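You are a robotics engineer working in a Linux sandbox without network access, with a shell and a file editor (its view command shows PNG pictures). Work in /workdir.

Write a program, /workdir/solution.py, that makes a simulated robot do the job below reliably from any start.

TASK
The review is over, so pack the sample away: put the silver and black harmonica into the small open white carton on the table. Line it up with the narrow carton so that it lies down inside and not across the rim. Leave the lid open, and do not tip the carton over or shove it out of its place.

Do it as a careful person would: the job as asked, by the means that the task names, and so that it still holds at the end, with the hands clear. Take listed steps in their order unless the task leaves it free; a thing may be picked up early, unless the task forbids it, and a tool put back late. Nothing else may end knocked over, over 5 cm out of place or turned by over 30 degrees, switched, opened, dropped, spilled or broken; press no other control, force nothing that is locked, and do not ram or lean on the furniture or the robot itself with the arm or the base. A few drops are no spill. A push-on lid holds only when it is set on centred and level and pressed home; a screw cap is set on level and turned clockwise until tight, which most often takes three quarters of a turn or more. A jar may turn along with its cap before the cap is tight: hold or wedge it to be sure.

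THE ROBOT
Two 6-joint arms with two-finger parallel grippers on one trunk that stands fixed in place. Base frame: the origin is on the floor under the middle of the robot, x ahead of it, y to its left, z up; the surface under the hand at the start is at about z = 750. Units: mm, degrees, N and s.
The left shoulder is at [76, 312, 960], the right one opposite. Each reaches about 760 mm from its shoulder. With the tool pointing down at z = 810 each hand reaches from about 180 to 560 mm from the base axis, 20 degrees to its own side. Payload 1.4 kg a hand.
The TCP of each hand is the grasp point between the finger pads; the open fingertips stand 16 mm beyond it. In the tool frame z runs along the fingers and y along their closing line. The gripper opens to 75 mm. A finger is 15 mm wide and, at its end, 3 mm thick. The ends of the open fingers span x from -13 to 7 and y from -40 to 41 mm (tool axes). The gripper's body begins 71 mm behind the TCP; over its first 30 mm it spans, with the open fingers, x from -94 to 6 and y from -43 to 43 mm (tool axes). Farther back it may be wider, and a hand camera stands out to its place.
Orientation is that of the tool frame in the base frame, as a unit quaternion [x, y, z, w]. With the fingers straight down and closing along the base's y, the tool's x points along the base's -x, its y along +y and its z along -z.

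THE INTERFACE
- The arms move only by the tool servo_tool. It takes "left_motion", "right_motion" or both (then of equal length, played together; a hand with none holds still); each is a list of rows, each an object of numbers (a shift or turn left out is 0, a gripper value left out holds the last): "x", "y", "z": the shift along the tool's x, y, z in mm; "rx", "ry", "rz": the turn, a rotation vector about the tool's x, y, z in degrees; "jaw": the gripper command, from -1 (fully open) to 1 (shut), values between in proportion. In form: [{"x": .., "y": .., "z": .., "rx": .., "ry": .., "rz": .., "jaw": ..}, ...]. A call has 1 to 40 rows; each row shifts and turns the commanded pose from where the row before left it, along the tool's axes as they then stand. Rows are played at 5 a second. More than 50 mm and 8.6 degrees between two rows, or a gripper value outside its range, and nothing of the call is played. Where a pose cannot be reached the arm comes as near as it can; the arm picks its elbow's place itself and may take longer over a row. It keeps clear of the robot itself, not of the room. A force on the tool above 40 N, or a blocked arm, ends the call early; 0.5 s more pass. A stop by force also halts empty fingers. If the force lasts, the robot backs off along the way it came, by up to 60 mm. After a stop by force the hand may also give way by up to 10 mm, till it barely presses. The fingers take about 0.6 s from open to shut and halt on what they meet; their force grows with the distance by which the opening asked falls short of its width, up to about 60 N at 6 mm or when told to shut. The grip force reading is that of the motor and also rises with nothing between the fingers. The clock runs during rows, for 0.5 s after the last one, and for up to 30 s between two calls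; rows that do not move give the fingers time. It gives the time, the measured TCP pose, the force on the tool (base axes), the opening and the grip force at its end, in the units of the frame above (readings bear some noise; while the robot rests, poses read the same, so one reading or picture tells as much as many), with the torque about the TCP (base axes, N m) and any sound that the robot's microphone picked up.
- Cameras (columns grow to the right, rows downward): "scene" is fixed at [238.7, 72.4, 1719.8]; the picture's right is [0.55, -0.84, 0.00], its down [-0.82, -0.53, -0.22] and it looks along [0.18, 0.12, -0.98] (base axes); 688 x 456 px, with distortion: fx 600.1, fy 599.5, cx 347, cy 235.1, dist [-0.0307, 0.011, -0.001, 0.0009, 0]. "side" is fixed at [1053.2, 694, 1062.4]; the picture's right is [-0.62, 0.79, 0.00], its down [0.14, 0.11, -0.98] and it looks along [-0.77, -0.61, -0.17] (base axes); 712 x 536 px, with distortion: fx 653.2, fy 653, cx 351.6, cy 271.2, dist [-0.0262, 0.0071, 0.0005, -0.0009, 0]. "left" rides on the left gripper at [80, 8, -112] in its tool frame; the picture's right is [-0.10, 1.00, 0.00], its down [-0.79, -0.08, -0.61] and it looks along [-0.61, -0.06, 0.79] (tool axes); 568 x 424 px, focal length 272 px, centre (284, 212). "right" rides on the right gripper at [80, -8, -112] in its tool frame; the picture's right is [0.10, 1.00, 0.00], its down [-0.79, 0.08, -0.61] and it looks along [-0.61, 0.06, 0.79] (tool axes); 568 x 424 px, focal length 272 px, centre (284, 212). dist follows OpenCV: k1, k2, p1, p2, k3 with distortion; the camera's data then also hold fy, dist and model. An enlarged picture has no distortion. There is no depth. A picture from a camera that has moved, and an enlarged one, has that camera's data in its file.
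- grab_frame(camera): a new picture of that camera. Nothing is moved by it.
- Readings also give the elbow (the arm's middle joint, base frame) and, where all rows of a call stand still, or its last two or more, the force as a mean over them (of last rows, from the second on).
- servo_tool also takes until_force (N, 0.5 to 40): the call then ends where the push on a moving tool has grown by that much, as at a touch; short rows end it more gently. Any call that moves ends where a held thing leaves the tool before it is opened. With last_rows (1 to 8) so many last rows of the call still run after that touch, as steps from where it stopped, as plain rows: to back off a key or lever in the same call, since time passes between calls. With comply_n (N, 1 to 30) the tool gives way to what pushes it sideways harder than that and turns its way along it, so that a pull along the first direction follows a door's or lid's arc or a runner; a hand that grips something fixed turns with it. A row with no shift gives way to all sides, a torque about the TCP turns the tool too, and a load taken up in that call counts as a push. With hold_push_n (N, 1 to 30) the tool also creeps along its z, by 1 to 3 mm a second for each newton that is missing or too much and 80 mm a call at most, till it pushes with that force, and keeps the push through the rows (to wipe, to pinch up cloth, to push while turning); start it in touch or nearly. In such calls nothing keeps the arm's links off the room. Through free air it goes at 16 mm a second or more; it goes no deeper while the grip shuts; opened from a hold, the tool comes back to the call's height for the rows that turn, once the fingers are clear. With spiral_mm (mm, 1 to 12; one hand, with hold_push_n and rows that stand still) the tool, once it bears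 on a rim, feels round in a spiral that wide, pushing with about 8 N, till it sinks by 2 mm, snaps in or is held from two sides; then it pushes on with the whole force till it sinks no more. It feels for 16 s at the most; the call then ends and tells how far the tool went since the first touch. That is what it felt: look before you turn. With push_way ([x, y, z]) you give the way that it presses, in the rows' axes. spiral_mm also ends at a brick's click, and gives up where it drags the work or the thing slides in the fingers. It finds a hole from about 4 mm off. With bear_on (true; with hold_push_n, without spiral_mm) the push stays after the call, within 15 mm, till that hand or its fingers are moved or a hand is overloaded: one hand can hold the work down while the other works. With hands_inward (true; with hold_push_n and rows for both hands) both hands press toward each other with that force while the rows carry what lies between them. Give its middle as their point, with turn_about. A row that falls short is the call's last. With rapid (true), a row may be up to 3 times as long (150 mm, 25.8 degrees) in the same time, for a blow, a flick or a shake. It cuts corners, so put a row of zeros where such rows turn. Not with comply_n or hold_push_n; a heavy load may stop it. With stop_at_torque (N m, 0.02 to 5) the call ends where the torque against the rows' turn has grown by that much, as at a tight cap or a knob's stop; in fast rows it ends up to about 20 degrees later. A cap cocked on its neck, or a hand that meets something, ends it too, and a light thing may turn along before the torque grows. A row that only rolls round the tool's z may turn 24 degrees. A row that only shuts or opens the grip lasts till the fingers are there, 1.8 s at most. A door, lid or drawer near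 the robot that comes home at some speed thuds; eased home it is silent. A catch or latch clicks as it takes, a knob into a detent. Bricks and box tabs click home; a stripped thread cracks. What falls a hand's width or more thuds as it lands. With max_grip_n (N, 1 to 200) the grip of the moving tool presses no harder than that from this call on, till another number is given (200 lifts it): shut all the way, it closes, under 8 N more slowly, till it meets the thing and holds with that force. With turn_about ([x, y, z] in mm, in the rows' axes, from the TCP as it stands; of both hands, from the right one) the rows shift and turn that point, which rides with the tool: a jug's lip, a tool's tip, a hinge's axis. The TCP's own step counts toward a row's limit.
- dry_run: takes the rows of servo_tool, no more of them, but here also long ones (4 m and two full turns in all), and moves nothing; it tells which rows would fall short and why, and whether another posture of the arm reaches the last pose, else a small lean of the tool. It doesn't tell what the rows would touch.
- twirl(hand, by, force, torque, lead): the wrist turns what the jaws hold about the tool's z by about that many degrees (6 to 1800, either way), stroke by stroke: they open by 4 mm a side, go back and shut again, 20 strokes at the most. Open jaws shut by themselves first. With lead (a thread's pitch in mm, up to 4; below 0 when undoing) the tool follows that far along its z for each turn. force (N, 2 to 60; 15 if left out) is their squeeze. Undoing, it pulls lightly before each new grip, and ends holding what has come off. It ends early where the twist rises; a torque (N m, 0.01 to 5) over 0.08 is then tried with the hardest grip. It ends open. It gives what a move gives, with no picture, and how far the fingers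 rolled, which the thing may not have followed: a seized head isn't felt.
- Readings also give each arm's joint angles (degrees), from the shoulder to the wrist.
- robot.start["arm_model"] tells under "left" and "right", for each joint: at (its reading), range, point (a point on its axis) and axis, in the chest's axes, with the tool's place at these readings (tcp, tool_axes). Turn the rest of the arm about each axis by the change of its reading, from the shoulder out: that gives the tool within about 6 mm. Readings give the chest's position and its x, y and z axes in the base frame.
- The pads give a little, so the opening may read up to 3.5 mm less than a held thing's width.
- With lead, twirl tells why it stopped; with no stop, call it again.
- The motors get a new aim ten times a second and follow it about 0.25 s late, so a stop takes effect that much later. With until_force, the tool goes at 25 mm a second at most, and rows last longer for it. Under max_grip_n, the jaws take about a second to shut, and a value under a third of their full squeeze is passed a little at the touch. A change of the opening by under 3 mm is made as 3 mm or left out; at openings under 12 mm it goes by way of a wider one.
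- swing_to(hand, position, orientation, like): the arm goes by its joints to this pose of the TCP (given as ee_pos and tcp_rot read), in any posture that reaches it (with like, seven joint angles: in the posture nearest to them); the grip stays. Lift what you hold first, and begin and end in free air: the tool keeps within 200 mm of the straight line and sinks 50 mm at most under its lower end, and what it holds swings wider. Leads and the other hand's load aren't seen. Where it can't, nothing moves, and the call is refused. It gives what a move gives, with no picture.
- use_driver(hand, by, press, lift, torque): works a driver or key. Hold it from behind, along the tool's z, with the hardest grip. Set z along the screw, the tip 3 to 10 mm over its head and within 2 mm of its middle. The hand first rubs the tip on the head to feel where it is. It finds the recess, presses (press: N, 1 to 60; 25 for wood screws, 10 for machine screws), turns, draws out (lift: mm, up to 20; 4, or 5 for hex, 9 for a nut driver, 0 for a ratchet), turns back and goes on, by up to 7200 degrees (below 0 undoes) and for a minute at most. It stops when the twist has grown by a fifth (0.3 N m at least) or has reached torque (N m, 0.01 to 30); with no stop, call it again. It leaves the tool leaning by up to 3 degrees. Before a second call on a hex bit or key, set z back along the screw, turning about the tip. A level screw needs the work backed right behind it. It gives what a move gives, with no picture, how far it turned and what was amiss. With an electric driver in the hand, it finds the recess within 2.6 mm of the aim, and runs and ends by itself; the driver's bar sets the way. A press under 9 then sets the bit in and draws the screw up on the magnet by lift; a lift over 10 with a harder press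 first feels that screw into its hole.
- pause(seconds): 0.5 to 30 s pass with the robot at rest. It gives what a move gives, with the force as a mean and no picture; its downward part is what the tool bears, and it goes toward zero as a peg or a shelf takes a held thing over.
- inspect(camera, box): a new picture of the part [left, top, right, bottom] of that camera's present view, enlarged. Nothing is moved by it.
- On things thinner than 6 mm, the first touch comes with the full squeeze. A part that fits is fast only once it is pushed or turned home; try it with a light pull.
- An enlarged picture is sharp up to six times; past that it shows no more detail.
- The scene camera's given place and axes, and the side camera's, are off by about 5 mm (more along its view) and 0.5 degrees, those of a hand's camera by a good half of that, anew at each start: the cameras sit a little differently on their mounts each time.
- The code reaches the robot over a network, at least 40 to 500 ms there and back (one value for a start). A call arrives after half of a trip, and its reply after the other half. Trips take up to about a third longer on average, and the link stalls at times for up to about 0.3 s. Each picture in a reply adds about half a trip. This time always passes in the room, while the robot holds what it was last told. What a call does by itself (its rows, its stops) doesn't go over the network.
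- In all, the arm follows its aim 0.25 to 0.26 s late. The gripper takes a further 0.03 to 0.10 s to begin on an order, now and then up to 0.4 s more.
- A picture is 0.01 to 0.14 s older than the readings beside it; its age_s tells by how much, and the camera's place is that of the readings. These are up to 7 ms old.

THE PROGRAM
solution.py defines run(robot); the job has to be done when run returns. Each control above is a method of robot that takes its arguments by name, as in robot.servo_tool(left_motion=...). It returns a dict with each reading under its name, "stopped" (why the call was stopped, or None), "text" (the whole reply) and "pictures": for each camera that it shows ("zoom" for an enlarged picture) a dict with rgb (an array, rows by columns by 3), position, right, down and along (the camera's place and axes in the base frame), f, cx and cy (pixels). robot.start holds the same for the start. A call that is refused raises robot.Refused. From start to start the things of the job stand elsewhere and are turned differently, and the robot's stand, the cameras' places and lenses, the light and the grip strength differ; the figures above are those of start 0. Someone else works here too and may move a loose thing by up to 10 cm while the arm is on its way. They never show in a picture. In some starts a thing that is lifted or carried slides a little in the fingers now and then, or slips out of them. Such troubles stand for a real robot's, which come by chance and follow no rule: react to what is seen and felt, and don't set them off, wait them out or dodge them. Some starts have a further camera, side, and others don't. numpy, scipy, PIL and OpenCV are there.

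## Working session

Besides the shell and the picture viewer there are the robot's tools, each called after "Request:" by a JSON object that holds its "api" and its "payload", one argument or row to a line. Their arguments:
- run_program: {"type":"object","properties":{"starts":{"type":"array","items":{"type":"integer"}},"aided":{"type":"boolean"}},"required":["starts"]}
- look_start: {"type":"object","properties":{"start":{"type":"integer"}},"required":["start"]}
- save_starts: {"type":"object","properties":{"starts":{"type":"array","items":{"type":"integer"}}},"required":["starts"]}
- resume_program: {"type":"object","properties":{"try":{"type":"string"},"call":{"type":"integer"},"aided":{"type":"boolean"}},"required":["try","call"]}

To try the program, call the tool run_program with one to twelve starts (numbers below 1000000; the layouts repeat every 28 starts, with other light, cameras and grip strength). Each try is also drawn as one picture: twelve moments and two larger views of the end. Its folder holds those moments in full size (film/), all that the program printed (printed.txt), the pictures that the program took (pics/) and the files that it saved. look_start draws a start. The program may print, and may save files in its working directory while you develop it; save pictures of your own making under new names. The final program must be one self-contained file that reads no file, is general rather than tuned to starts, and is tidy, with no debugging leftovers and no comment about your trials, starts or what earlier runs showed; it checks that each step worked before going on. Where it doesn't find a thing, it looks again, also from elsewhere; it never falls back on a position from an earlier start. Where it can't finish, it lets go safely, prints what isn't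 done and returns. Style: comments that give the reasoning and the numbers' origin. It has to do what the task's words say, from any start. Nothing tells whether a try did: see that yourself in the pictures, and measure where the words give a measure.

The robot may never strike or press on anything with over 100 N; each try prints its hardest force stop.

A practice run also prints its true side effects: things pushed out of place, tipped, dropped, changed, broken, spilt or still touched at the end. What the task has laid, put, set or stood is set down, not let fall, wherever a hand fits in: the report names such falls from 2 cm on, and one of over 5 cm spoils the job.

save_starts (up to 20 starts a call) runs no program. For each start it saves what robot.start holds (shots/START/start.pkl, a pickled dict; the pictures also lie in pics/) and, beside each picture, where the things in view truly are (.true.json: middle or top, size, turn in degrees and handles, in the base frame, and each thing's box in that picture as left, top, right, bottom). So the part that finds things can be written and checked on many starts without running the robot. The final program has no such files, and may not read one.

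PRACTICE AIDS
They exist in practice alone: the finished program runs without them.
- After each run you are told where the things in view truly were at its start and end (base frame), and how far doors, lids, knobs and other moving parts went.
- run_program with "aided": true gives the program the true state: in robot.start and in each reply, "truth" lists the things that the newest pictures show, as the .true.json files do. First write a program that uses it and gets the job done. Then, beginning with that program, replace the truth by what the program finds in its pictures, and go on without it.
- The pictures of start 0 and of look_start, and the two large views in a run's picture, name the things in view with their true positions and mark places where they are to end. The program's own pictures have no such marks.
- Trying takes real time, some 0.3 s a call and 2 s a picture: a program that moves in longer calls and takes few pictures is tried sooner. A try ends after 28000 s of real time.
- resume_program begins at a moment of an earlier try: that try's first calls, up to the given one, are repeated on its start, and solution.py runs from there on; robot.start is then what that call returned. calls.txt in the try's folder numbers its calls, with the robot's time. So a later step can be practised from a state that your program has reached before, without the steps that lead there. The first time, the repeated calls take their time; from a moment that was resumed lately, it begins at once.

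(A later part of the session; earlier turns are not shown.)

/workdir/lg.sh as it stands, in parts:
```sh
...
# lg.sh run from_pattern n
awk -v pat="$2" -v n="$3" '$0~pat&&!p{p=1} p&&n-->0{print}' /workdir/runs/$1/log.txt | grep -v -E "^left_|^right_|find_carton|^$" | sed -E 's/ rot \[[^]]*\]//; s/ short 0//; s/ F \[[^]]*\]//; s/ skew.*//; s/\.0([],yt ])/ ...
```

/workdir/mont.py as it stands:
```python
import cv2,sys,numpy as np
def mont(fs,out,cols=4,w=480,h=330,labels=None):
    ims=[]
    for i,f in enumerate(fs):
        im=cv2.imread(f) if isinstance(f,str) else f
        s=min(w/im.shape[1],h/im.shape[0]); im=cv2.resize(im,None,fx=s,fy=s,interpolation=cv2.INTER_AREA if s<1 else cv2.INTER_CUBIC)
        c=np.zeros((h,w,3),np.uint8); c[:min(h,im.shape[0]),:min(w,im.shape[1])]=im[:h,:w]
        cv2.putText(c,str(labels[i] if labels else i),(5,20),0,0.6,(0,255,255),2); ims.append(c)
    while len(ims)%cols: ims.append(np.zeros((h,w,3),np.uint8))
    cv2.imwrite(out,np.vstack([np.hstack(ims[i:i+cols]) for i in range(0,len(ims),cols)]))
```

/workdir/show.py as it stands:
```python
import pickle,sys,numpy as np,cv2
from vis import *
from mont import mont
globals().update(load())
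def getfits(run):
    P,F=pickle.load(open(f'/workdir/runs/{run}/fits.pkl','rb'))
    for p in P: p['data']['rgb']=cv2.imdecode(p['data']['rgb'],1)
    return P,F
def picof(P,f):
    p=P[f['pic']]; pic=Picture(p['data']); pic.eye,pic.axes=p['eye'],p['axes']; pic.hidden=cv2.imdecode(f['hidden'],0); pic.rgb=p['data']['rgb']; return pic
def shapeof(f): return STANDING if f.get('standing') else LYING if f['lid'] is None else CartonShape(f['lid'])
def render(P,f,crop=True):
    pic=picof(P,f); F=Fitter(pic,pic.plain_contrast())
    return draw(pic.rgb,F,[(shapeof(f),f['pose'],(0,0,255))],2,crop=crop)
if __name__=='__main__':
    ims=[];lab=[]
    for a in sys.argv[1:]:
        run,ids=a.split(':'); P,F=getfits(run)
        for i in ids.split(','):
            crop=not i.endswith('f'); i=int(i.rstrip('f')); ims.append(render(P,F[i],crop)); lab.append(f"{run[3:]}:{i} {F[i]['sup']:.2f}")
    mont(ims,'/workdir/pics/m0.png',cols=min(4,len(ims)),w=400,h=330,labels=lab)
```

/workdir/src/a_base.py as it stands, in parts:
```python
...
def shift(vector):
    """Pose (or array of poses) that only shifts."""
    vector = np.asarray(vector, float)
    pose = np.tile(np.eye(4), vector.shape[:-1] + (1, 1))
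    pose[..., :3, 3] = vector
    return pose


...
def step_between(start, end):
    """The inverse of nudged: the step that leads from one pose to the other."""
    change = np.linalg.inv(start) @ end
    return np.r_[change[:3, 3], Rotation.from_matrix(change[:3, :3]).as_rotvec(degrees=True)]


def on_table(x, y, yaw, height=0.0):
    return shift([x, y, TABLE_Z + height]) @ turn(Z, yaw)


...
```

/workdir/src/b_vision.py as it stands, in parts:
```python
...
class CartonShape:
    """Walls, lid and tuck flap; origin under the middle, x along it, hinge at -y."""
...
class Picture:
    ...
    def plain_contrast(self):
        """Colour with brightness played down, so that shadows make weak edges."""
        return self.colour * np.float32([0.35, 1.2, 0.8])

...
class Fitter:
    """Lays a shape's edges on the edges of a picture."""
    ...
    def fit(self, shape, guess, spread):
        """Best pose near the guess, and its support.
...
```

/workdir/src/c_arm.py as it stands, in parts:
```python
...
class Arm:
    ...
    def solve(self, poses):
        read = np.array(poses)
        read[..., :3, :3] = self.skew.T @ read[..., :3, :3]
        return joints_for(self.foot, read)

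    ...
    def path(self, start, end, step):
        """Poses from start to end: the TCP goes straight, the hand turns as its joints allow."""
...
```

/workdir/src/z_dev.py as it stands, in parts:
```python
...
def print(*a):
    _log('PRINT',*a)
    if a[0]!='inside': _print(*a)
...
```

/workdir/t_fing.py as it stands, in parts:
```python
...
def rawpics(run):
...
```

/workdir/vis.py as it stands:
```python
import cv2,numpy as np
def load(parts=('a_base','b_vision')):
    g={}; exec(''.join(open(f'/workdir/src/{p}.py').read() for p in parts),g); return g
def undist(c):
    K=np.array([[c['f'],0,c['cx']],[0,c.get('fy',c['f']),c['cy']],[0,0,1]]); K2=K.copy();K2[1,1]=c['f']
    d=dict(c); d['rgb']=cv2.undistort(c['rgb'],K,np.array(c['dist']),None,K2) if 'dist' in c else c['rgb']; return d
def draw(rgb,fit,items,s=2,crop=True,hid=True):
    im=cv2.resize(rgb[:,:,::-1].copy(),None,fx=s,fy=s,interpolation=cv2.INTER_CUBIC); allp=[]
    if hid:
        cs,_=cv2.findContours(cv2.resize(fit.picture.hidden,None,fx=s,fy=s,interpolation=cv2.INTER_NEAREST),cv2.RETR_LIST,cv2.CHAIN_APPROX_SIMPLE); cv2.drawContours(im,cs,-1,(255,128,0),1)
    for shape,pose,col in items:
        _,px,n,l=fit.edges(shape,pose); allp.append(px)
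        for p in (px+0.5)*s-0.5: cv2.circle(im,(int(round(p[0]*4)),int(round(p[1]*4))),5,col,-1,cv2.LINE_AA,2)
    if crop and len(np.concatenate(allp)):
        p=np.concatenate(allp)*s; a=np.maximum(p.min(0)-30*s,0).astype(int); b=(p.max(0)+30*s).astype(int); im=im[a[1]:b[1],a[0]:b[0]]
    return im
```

Request:
{"api": "run_program", "payload": {
  "starts": [35],
  "aided": true
}}

```text
start 35: the program ran to its end; ended at 111 s after 63 calls; force stops 2, the hardest at 40 N; side effects: carton was pushed out of place; picture: runs/018_start35/film.png
truly, at the start (base frame, mm): harmonica middle [600.0, 130.0, 761.0], turned -90.0 degrees; carton middle [550.0, -53.0, 765.0], turned -26.0 degrees; small carton lid middle [530.0, -93.0, 797.0], turned to 140.0 degrees (shut 0.0, open 150.0); scale power button middle [494.0, -304.0, 768.0], slid to -0.0 (shut 0.0, open 2.0); tare button middle [494.0, -396.0, 768.0], slid to -0.0 (shut 0.0, open 2.0); digital scale middle [550.0, -350.0, 760.0], turned -90.0 degrees; pocket clip middle [673.0, -98.0, 752.0], turned -94.0 degrees; zip bag middle [680.0, -103.0, 754.0], its own corners [[665.0, -69.0, 752.0], [657.0, -131.0, 754.0], [697.0, -135.0, 755.0], [703.0, -73.0, 755.0]], 100% lying open; calliper slider middle [483.0, -494.0, 757.0], slid to 12.0 (shut 0.0, open 145.0)
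truly, at the end (base frame, mm): harmonica middle [565.0, -44.0, 761.0], turned 0.0 degrees; carton middle [527.0, -128.0, 765.0], turned -7.0 degrees; small carton lid middle [522.0, -172.0, 797.0], turned to 140.8 degrees (shut 0.0, open 150.0); pocket clip middle [674.0, -99.0, 752.0], turned -94.0 degrees; zip bag middle [682.0, -104.0, 753.0], its own corners [[666.0, -70.0, 752.0], [658.0, -132.0, 754.0], [698.0, -136.0, 755.0], [704.0, -74.0, 755.0]], 100% lying open; table cloth middle [720.0, 98.0, 750.0], its own corners [[446.0, 388.0, 751.0], [440.0, -216.0, 751.0], [993.0, -207.0, 751.0], [992.0, 407.0, 751.0]], 100% lying open; scale power button middle [494.0, -304.0, 768.0], slid to -0.0 (shut 0.0, open 2.0); digital scale middle [550.0, -350.0, 760.0], turned -90.0 degrees; steel parts dish middle [705.0, -350.0, 765.0], turned -90.0 degrees; tare button middle [494.0, -396.0, 768.0], slid to -0.0 (shut 0.0, open 2.0); ruler middle [845.0, 139.0, 752.0], turned -109.0 degrees; turntable button middle [767.0, -420.0, 767.0], slid to -0.0 (shut 0.0, open 2.0)
truly, parts that move: small carton lid turns from 0 (shut) to 150 (open) degrees: 140 at the start, 140 to 140.8 on the way, 140.8 at the end; scale power button slides from 0 (shut) to 2 (open) mm: -0 at the start, -0 to -0 on the way, -0 at the end; tare button slides from 0 (shut) to 2 (open) mm: -0 at the start, -0 to -0 on the way, -0 at the end; calliper slider slides from 0 (shut) to 145 (open) mm: 12 at the start, 12 to 12 on the way, 12 at the end; turntable button slides from 0 (shut) to 2 (open) mm: -0 at the start, -0 to -0 on the way, -0 at the end
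DROP 25 H[563.0, -11.0, 765.0]y-18.0t90 C[549.0, -51.0, 765.0]y-25.0t0
Starting again: dropped on purpose.
Starting again: the harmonica is no longer where it was seen.
Starting again: the harmonica is no longer where it was seen.
Starting again: the right arm was stopped: stopped in row 5 (right hand): the force on the tool passed its limit at 40 N (the readings are from after the stop); the commanded pose is now the measured one.
Starting again: the harmonica is no longer where it was seen.
Starting again: the right arm was stopped: stopped in row 7 (right hand): the force on the tool passed its limit at 40 N (the readings are from after the stop); the commanded pose is now the measured one.
Not done: the harmonica does not lie in the carton (the right arm was stopped: stopped in row 7 (right hand): the force on the tool passed its limit at 40 N (the readings are from after the stop); the commanded pose is now the measured one).
```

```bash
cd /workdir; awk '/DROP/{p=1} p' runs/018_start35/log.txt | grep -v -E "^left_|^right_|find_carton|^$|park|PRINT" | sed -E 's/ rot \[[^]]*\]//; s/ short 0//; s/\.0([],yt ])/\1/g; s/ +/ /g; s/\[ /[/g; s/see_//; s/ gap [0-9.]*//' | cut -c1-175 | head -50
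```

```text
DROP 25 H[563, -11, 765]y-18t90 C[549, -51, 765]y-25t0
SETBACK dropped on purpose
LID 140 sup 0.96 at [548. -56.8 748.9] yaw -24.6
[26] fit16 fit_standing S sup 0.40 at [498.5 -637.9 763.4] yaw 102.8 d [1.8 -9. -1.4 -0. 0. -5.2] H[563, -11, 765]y-18t90 C[549, -51, 765]y-25t0
[26] fit17 find_harmonica H sup 0.52 at [491.5 -653. 768.4] yaw 94.5 d [-10.5 2.4 6.9 0. -0.1 -13.5] H[563, -11, 765]y-18t90 C[549, -51, 765]y-25t0
[27] fit18 fit_standing S sup 0.91 at [560.5 -16. 765. ] yaw 162.5 d [5.1 -0.6 0.2 0. 0. 0.5] H[563, -11, 765]y-18t90 C[549, -51, 765]y-25t0
plan left cost 4.1 yaw -17 tips [0. 0. -3.2] pitch 30 roll -18
plan right cost 8.1 yaw -17 tips [-10. 0. -5.] pitch 45 roll -9
[28] t46 approach left to [524.6 26.2 869.1] miss [1.7 0.3 0.4] F [-5.1, 2.1, 0.3] skew [4.9 1.9 0.1] cam [-4. -1.7 3.6]
[29] fit19 fit_standing S sup 0.86 at [566.8 -18.7 768.2] yaw -16.7 d [6.8 -0.7 3.5 -0.3 0.3 0.8] H[563, -11, 765]y-18t90 C[549, -51, 765]y-25t0
[30] t49 approach left to [566.5 -13. 824.5] miss [0.6 -2. 0.7] F [-5.9, 4.2, 0.6] skew [4.9 1.9 0.1] cam [-4. -1.7 3.6]
[31] fit20 fit_standing S sup 0.85 at [565.7 -20.8 770.8] yaw -16.6 d [-0.5 -2.4 2.6 0.4 -0.2 0.1] H[563, -11, 765]y-18t90 C[549, -51, 765]y-25t0
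[32] t52 lay_flat left to [565.3 -15.1 811.1] miss [-2.7 1. -2.9] F [0.1, -0.6, 1.4] skew [4.9 1.9 0.1] cam [-4. -1.7 3.6]
[33] t53 lay_flat left to [565.3 -15.1 796.1] miss [-1. 0.9 -1.6] F [1.7, -0.5, 1] skew [4.9 1.9 0.1] cam [-4. -1.7 3.6]
[34] t55 lay_flat left to [570.5 2.2 796.1] miss [-3. -2.3 -5.1] F [4.8, -2, -1.5] skew [4.9 1.9 0.1] cam [-4. -1.7 3.6]
LID 140 sup 0.91 at [536.9 -111.4 741.2] yaw 11.2
[39] fit25 fit_standing S sup 0.90 at [563.7 -35.5 764.9] yaw 148.7 d [2.9 -1.1 0.2 -0. -0. -1.3] H[566, -31, 765]y-31t90 C[535, -103, 765]y11t0
plan left cost 4.7 yaw -31 tips [0. 0. -5.] pitch 45 roll 0
plan right cost 1.5 yaw -31 tips [0. 0. -5.] pitch 25 roll 9
[40] t69 approach right to [522.8 -28.8 876.3] miss [-1.8 1.5 -0.6] F [-5.6, -3.9, -0.5] skew [0. 0. 0.] cam [0. 0. 0.]
[41] fit26 fit_standing S sup 0.88 at [576.7 -15.6 770.8] yaw -32.6 d [0.7 23.8 6.1 0.6 -0.1 -1.4] H[566, -31, 765]y-31t90 C[535, -103, 765]y11t0
[42] t72 approach right to [574.9 -17.7 827.8] short 3 miss [3.8 0.6 7.1] F [-13.3, -7.8, -0.3] skew [0. 0. 0.] cam [0.7 -2.2 -1.3]
[43] fit27 fit_standing S sup 0.18 at [577.4 -16. 771.2] yaw -32.4 d [0.8 0.1 0.4 -0. 0. 0.2] H[566, -44, 765]y-2t173 C[527, -128, 765]y-7t0
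SETBACK the harmonica is no longer where it was seen
LID 140 sup 0.92 at [527.5 -135.7 743.1] yaw -6.1
[48] fit32 fit_standing S sup 0.49 at [560.7 -44.7 762.5] yaw 0.2 d [-1.8 7.8 -2.2 -0. 0. 0.2] H[564, -47, 761]y0t180 C[527, -128, 765]y-7t0
[48] fit33 find_harmonica H sup 0.99 at [564.3 -54.6 756.8] yaw 0.3 d [1.8 -2.1 -4.7 -0.1 0.1 0.3] H[564, -47, 761]y0t180 C[527, -128, 765]y-7t0
plan left cost 3.3 yaw 0 tips [-10. 0. -5.] pitch 45 roll 0
plan right cost 0.5 yaw 0 tips [0. 0. -5.] pitch 25 roll 0
[49] t86 approach right to [525.8 -54.8 855.5] miss [-5.3 -3.7 -9.8] F [-4.4, -3, 0.5] skew [0. 0. 0.] cam [0.7 -2.2 -1.3]
[50] fit34 harmonica H sup 0.95 at [575.2 -30.8 765.9] yaw 0.7 d [11. 23.7 4.4 2. -2.6 0.4] H[564, -47, 761]y0t180 C[527, -128, 765]y-7t0
[51] t89 approach right to [574.8 -30.8 804.3] miss [14.3 6.9 34.9] F [0.8, -0.8, 7.5] skew [0. 0. 0.] cam [0.7 -2.2 -1.3]
[52] fit35 harmonica H sup 0.18 at [575.5 -36.2 765.5] yaw 0.2 d [0.2 -5.4 -0.2 0.2 -0. -0.4] H[565, -46, 761]y0t178 C[527, -128, 765]y-7t0
SETBACK the harmonica is no longer where it was seen
 STOP stopped in row 5 (right hand): the force on the tool passed its limit at 40 N (the readings are from after the stop); the commanded pose is now the measured one clock: 9
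rig
SETBACK the right arm was stopped: stopped in row 5 (right hand): the force on the tool passed its limit at 40 N (the readings are from after the stop); the commanded pose is 
LID 140 sup 0.91 at [527.5 -136. 741.9] yaw -6.1
[58] fit40 fit_standing S sup 0.49 at [561.5 -42.2 762.3] yaw 0 d [-3.5 7.8 -2.5 -0. 0. 0. ] H[565, -44, 761]y0t180 C[527, -128, 765]y-7t0
[58] fit41 find_harmonica H sup 0.99 at [565.1 -52. 756.3] yaw 0 d [0.1 -2. -5.2 -0.2 0.1 0. ] H[565, -44, 761]y0t180 C[527, -128, 765]y-7t0
plan left cost 3.3 yaw 0 tips [-10. 0. -5.] pitch 45 roll 0
plan right cost 0.5 yaw 0 tips [0. 0. -5.] pitch 25 roll 3
[59] t104 approach right to [526.7 -57.2 855.4] miss [0.7 2.8 -0.6] F [-4.5, -2.9, 0.1] skew [0. 0. 0.] cam [-2.4 -0.5 -4.7]
[60] fit42 harmonica H sup 0.87 at [581.3 -25.1 764.2] yaw 0.5 d [16.2 26.9 2.7 1.6 0.8 0.5] H[565, -44, 761]y0t180 C[527, -128, 765]y-7t0
[61] t108 approach right to [580.8 -26. 802.6] short 2 miss [2.1 4.7 8.3] F [-12.7, -6.5, 1.1] skew [0. 0. 0.] cam [-2.4 -0.5 -4.7]
[62] fit43 harmonica H sup 0.14 at [581. -33.7 762.8] yaw -0.2 d [-0.3 -8.6 -1.1 0.2 0.1 -0.7] H[565, -44, 761]y0t180 C[527, -128, 765]y-7t0
SETBACK the harmonica is no longer where it was seen
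 STOP stopped in row 7 (right hand): the force on the tool passed its limit at 40 N (the readings are from after the stop); the commanded pose is now the measured one clock: 1
SETBACK the right arm was stopped: stopped in row 7 (right hand): the force on the tool passed its limit at 40 N (the readings are from after the stop); the commanded pose is 
```

View /workdir/runs/018_start35/film.png

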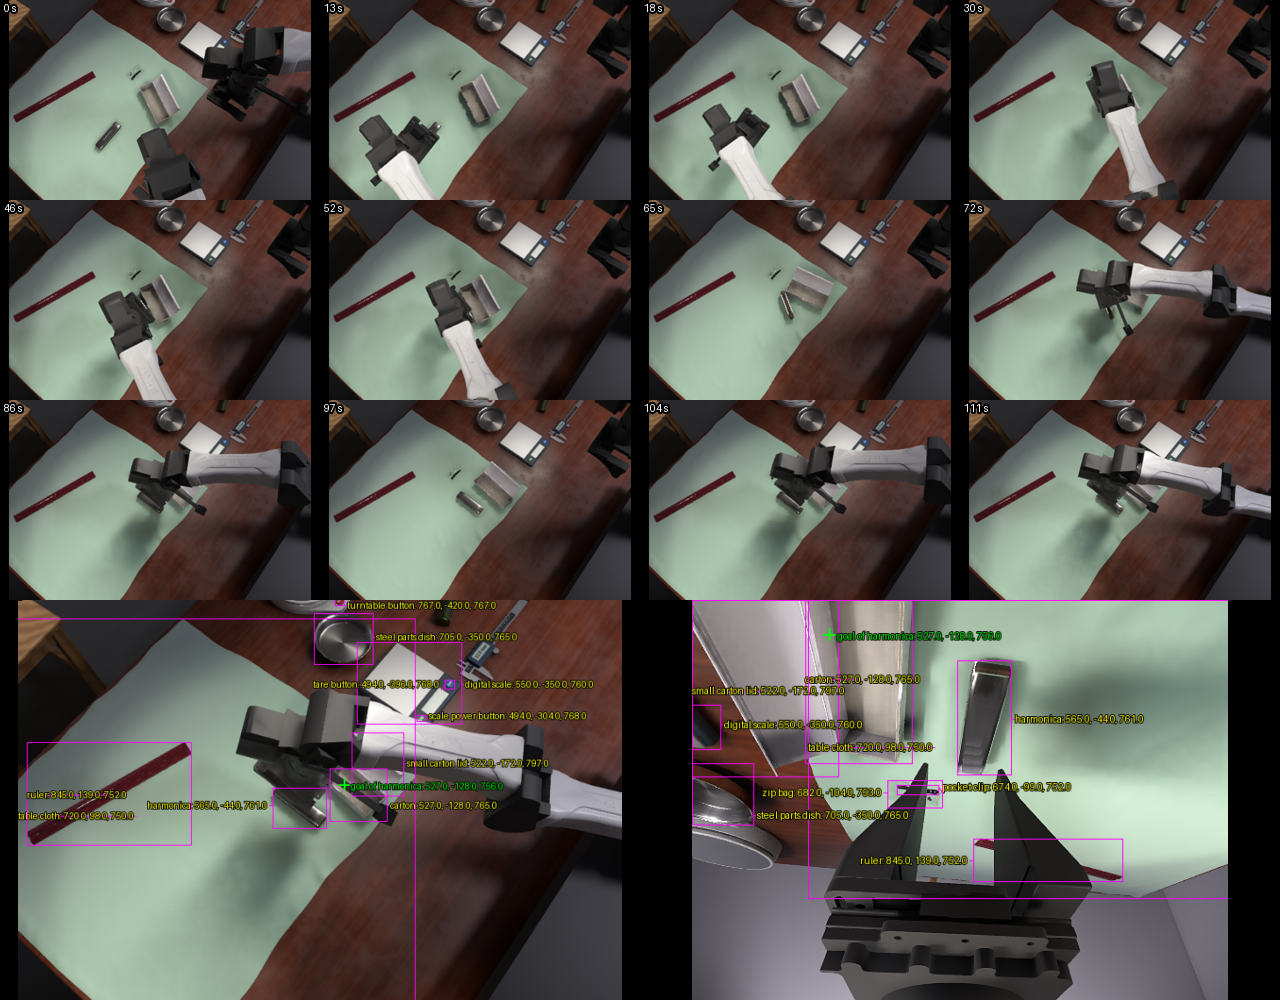

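```bash
cd /workdir; python3 - <<'E'
import pickle,numpy as np
np.set_printoptions(precision=1,suppress=True,linewidth=200)
M=pickle.load(open('runs/018_start35/moves.pkl','rb'))
for m in M:
    if m['arm']=='right' : print(m['who'],'aim',m['aim'],'c',m['c'],'q',m['q'])
E
sed -n '49,55p' runs/018_start35/calls.txt | cut -c1-200; grep -A14 "STOP" runs/018_start35/log.txt | head -8 | cut -c1-200; python3 show.py 018_start35:26f,27f,34f,35f,42f,43f
```

```text
park aim [ -4.9  -5.8 105.6  80.3  -0.   -4.9] c [ -5.1  -6.7 105.9  80.5   0.4  -5.2] q [ -4.8  -6.4 106.2  79.9   0.6  -4.8]
approach aim [32.  50.  57.5 53.  18.3 62.1] c [32.2 50.9 57.1 52.8 18.2 62.3] q [32.1 49.4 58.8 52.  17.9 62.1]
approach aim [30.2 71.2 28.  61.1 18.1 61.7] c [29.9 71.4 29.1 60.2 18.4 61.3] q [30.1 69.3 30.6 58.8 18.1 61.3]
park aim [30.1 65.3 28.  65.4 18.1 61.3] c [29.9 65.  26.5 66.8 18.4 61.3] q [30.1 66.4 26.9 67.1 18.1 61.3]
park aim [ -4.9  -5.8 105.6  80.3  -0.   -4.9] c [ -5.1  -7.1 105.3  81.   -0.4  -4.9] q [ -4.4  -6.  103.   81.9   0.5  -4.2]
approach aim [29.4 49.9 62.2 45.7 11.8 26.7] c [29.4 52.  61.6 46.4 12.1 26.9] q [29.3 51.1 61.9 47.1 11.9 26.7]
approach aim [29.  73.8 28.  55.8 11.6 26.1] c [28.4 73.3 27.  56.3 10.5 25.4] q [28.6 71.2 26.5 54.9 10.4 25.7]
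park aim [28.6 65.6 28.  59.  10.4 25.7] c [28.7 70.6 29.1 63.9 10.6 25.9] q [28.7 70.6 29.1 63.9 10.6 25.9]
park aim [28.7 64.4 28.  71.1 10.6 25.9] c [28.6 63.4 28.6 72.5 10.7 25.8] q [28.6 62.5 29.7 71.4 10.5 25.8]
park aim [ -4.9  -5.8 105.6  80.3  -0.   -4.9] c [ -5.1  -6.  106.2  81.4   0.1  -5.3] q [ -5.8  -6.5 105.8  80.3  -0.4  -6.3]
approach aim [28.2 48.2 65.5 42.7  9.1 26.9] c [28.8 50.3 65.2 42.5  9.5 27.5] q [28.5 48.2 65.8 41.9  9.2 26.9]
approach aim [28.4 74.1 28.  54.2  9.  26.7] c [29.1 74.5 28.3 54.   9.4 27.2] q [28.7 72.5 29.8 52.6  9.1 26.8]
park aim [28.7 65.3 28.  61.6  9.1 26.8] c [28.7 68.  27.4 65.9  9.1 26.8] q [28.7 68.  27.4 65.9  9.1 26.8]
49 85.6 s servo_tool
50 85.7 s inspect
51 88.8 s servo_tool
52 89.0 s inspect
53 91.4 s servo_tool
54 93.3 s servo_tool
55 96.9 s servo_tool
  STOP stopped in row 5 (right hand): the force on the tool passed its limit at 40 N (the readings are from after the stop); the commanded pose is now the measured one clock: 91.4
left_ee_pos: [260.1, 320.2, 1003.2]
left_tcp_rot: [0.0, 0.999, -0.039, 0.018]
left_contact_force: [0.3, -0.6, 0.6]
left_moment: [0.02, 0.0, 0.0]
left_finger_gap: 74.8
left_grasp_force: 0.1
left_joint angles: [-8.0, -7.2, 0.0, 105.9, 79.8, 85.3, -7.9]
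```

View /workdir/pics/m0.png

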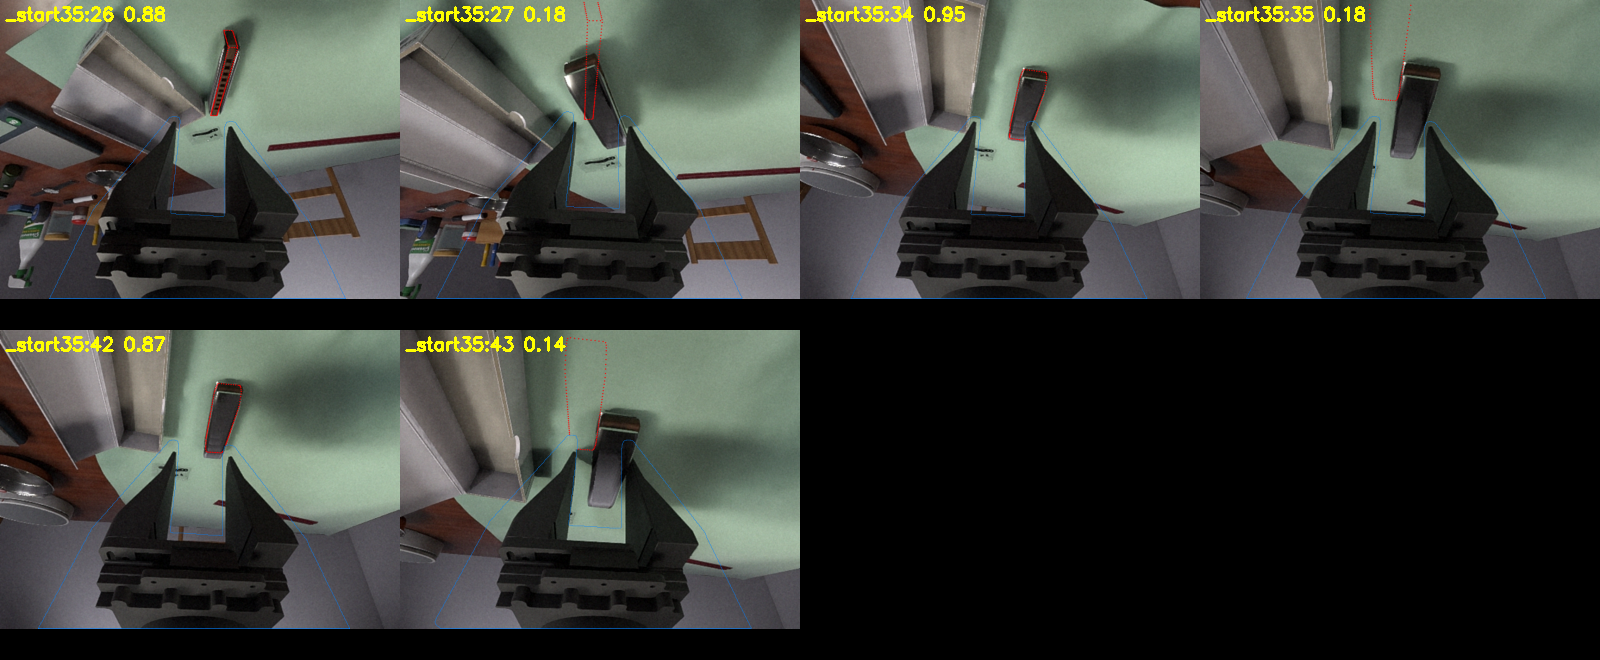

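```bash
cd /workdir; cat > /tmp/v.py <<'E'
import sys; sys.path.insert(0,'/workdir')
from t_fing import *
for run in ('018_start35',):
    for pic,tool,gap,who in rawpics(run): print(who,np.linalg.solve(tool,np.r_[pic.eye,1])[:3], tool[:3,3], (tool[:3,:3].T@pic.axes[2])*100)
import json
for f in sorted(glob.glob('runs/018_start35/pics/*zoom.json'))[-12:]:
    d=json.load(open(f)); print(f[-13:],d['position'],d.get('age_s'))
M=pickle.load(open('runs/018_start35/moves.pkl','rb'))
E
python3 /tmp/v.py; grep -A28 "STOP" runs/018_start35/log.txt | head -5 | cut -c1-100 >/dev/null; ls runs/018_start35
```

```text
see_harmonica [  81.1    8.5 -112.3] [582.7 171.  848.5] [-61.1  -5.9  79. ]
see_harmonica [  80.6    8.9 -112.5] [604.3 121.3 805.3] [-60.9  -6.   79.1]
see_harmonica [  80.6    8.7 -112.2] [597.9 124.8 780.7] [-61.   -5.9  79. ]
see_load [  80.8    8.8 -112.3] [597.8 124.7 820.4] [-61.1  -6.   79. ]
see_load [  79.8    8.8 -111.8] [559.3  15.4 829. ] [-61.1  -5.9  78.9]
see_carton [  79.8    8.8 -111.8] [559.3  15.4 829. ] [-61.1  -5.9  78.9]
see_harmonica [  79.4   -7.2 -111.6] [520.5 -58.5 845.7] [-61.    5.8  79. ]
see_harmonica [  81.7   -8.1 -109. ] [589.  -24.  839.2] [-60.3   5.6  79.6]
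see_harmonica [  79.1   -7.5 -111.6] [527.4 -54.4 854.8] [-60.9   5.9  79.1]
see_harmonica [  77.2   -6.2 -112.8] [581.5 -22.1 810.9] [-61.8   6.   78.4]
051_zoom.json [409.7, 19.0, 941.8] 0.039
054_zoom.json [466.4, 31.7, 901.5] 0.042
058_zoom.json [356.5, 148.0, 1623.1] 0.057
059_zoom.json [356.5, 148.0, 1623.1] 0.05
060_zoom.json [356.5, 148.0, 1623.1] 0.069
063_zoom.json [403.7, -64.8, 917.4] 0.043
065_zoom.json [465.0, -37.7, 894.4] 0.041
071_zoom.json [356.5, 148.0, 1623.1] 0.067
072_zoom.json [356.5, 148.0, 1623.1] 0.09
073_zoom.json [356.5, 148.0, 1623.1] 0.031
076_zoom.json [408.0, -66.2, 920.9] 0.036
078_zoom.json [462.3, -34.0, 877.1] 0.051
calls.txt
film
film.png
fits.pkl
log.txt
moves.pkl
pics
printed.txt
solution.py
```

```bash
cd /workdir; cat > /tmp/v.py <<'E'
import sys; sys.path.insert(0,'/workdir')
from t_fing import *
P,F=getfits('018_start35'); ims=[]
C=on_table(527,-128,-7); shape=CartonShape(140)
for i in (34,35,42,43):
    f=F[i]; pic=picof(P,f); Fi=Fitter(pic,pic.plain_contrast())
    best=max((Fi.fit(shape,shift([dx,dy,dz])@C,[14,10,12,4,4,4]) for dx in(0,30,60,90) for dy in(15,35) for dz in (-20,0,20)),key=lambda r:r[1])
    T=C@np.linalg.inv(best[0])@f['tool']
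    print(i,round(best[1],2),'read',f['tool'][:3,3],'true',T[:3,3],'rot',step_between(f['tool'],T)[3:])
    ims.append(draw(pic.rgb,Fi,[(shape,best[0],(0,0,255))],1,crop=False))
mont(ims,'/workdir/pics/m0.png',cols=2,w=568,h=424)
E
python3 /tmp/v.py
```

```text
34 0.98 read [520.5 -58.5 845.7] true [519.  -75.  844.1] rot [-0.3  3.3 -0.6]
35 0.96 read [589.  -24.  839.2] true [550.1 -51.8 794.9] rot [ 3.6  8.8 -2.7]
42 0.98 read [527.4 -54.4 854.8] true [518.6 -71.1 846.3] rot [ 0.3  2.1 -1.7]
43 0.96 read [581.5 -22.1 810.9] true [546.1 -52.3 767.1] rot [ 3.8  8.8 -2. ]
```

View /workdir/pics/m0.png

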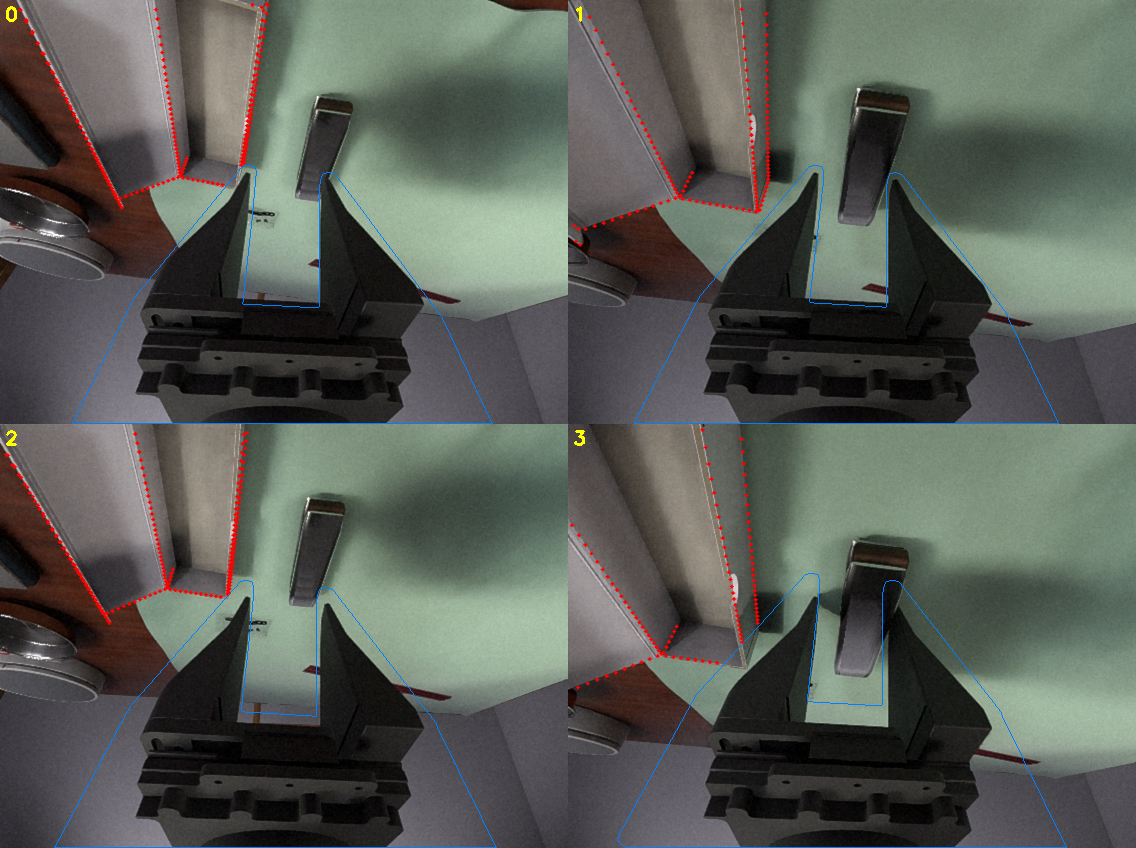

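```bash
cd /workdir && cat build.sh && wc -l src/*.py && cat src/a_base.py
```

```text
#!/bin/bash
cd /workdir; cat src/a_base.py src/b_vision.py src/c_arm.py src/d_job.py > solution.py
[ "$1" = dev ] && cat src/z_dev.py >> solution.py && echo "_PROBE=0; _DROP=[]; _STOP=0; _SKIP=0; $2" >> solution.py
python3 -m py_compile solution.py && wc -l solution.py
   93 src/a_base.py
  338 src/b_vision.py
  225 src/c_arm.py
  435 src/d_job.py
  115 src/z_dev.py
 1206 total
"""Pack the harmonica into the open carton.

The scene camera finds both things roughly. A planner then picks the arm and the
lean of the hand that reach both. Near each thing, its outline is fitted to the
hand camera's picture, which gives its pose relative to the fingers whatever the
error of the arm's readings. The harmonica is carried low, lowered between the
walls, and let go with a small opening. A last look from above decides whether
the job is done; if it is not, the job begins anew from what is seen.

Poses are 4 x 4 matrices in the base frame as the arm reads it; mm and degrees.
"""
import itertools

import cv2
import numpy as np
from scipy.spatial import ConvexHull
from scipy.spatial.transform import Rotation

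X, Y, Z = np.eye(3)

TABLE_Z = 751.0  # the stated 750 plus the cloth; the hand camera refines it

# The things, as measured in enlarged pictures.
HARMONICA = np.array([102.0, 27.5, 21.0])  # length, width, height
CARTON = np.array([140.0, 50.0, 27.5])     # outside length, width, height
WALL = FLOOR = 2.0
LID, FLAP = 50.0, 13.4

# The hand, in the tool frame. The fingers are wedges that end in a blunt point.
FULL_GAP = 75.0
TIP = np.array([7.0, 0.0, 16.0])  # midway between the fingertips' lower corners
TIP_THICKNESS, TAPER = 3.0, 0.19  # mm, and mm more for each mm up the finger


class Setback(Exception):
    """A step did not work out; the job goes on from a new look at the table."""


# ---------------------------------------------------------------- geometry

def turn(axis, degrees):
    """Pose (or array of poses) that turns about an axis through the origin."""
    degrees = np.asarray(degrees, float)
    vectors = np.radians(degrees).reshape(-1, 1) * axis
    pose = np.tile(np.eye(4), degrees.shape + (1, 1))
    pose[..., :3, :3] = Rotation.from_rotvec(vectors).as_matrix().reshape(degrees.shape + (3, 3))
    return pose


def shift(vector):
    """Pose (or array of poses) that only shifts."""
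    vector = np.asarray(vector, float)
    pose = np.tile(np.eye(4), vector.shape[:-1] + (1, 1))
    pose[..., :3, 3] = vector
    return pose


def apply(pose, points):
    return points @ np.swapaxes(pose[..., :3, :3], -1, -2) + pose[..., None, :3, 3]


def nudged(pose, steps):
    """The pose after steps of (shift, rotation vector) along its own axes."""
    steps = np.asarray(steps, float)
    change = shift(steps[..., :3])
    change[..., :3, :3] = Rotation.from_rotvec(steps[..., 3:], degrees=True).as_matrix()
    return pose @ change


def step_between(start, end):
    """The inverse of nudged: the step that leads from one pose to the other."""
    change = np.linalg.inv(start) @ end
    return np.r_[change[:3, 3], Rotation.from_matrix(change[:3, :3]).as_rotvec(degrees=True)]


def on_table(x, y, yaw, height=0.0):
    return shift([x, y, TABLE_Z + height]) @ turn(Z, yaw)


def yaw_of(pose):
    return np.degrees(np.arctan2(pose[1, 0], pose[0, 0]))


def grid(*values):
    """All combinations of the values, as one array for each of them."""
    return [axis.ravel().astype(float) for axis in np.meshgrid(*values, indexing="ij")]


def mirrored(*corners):
    """The corners with all their mirror images in the three axis planes."""
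    signs = np.array(list(itertools.product((-1, 1), repeat=3)))
    return np.concatenate([signs * corner for corner in corners]).astype(float)
```

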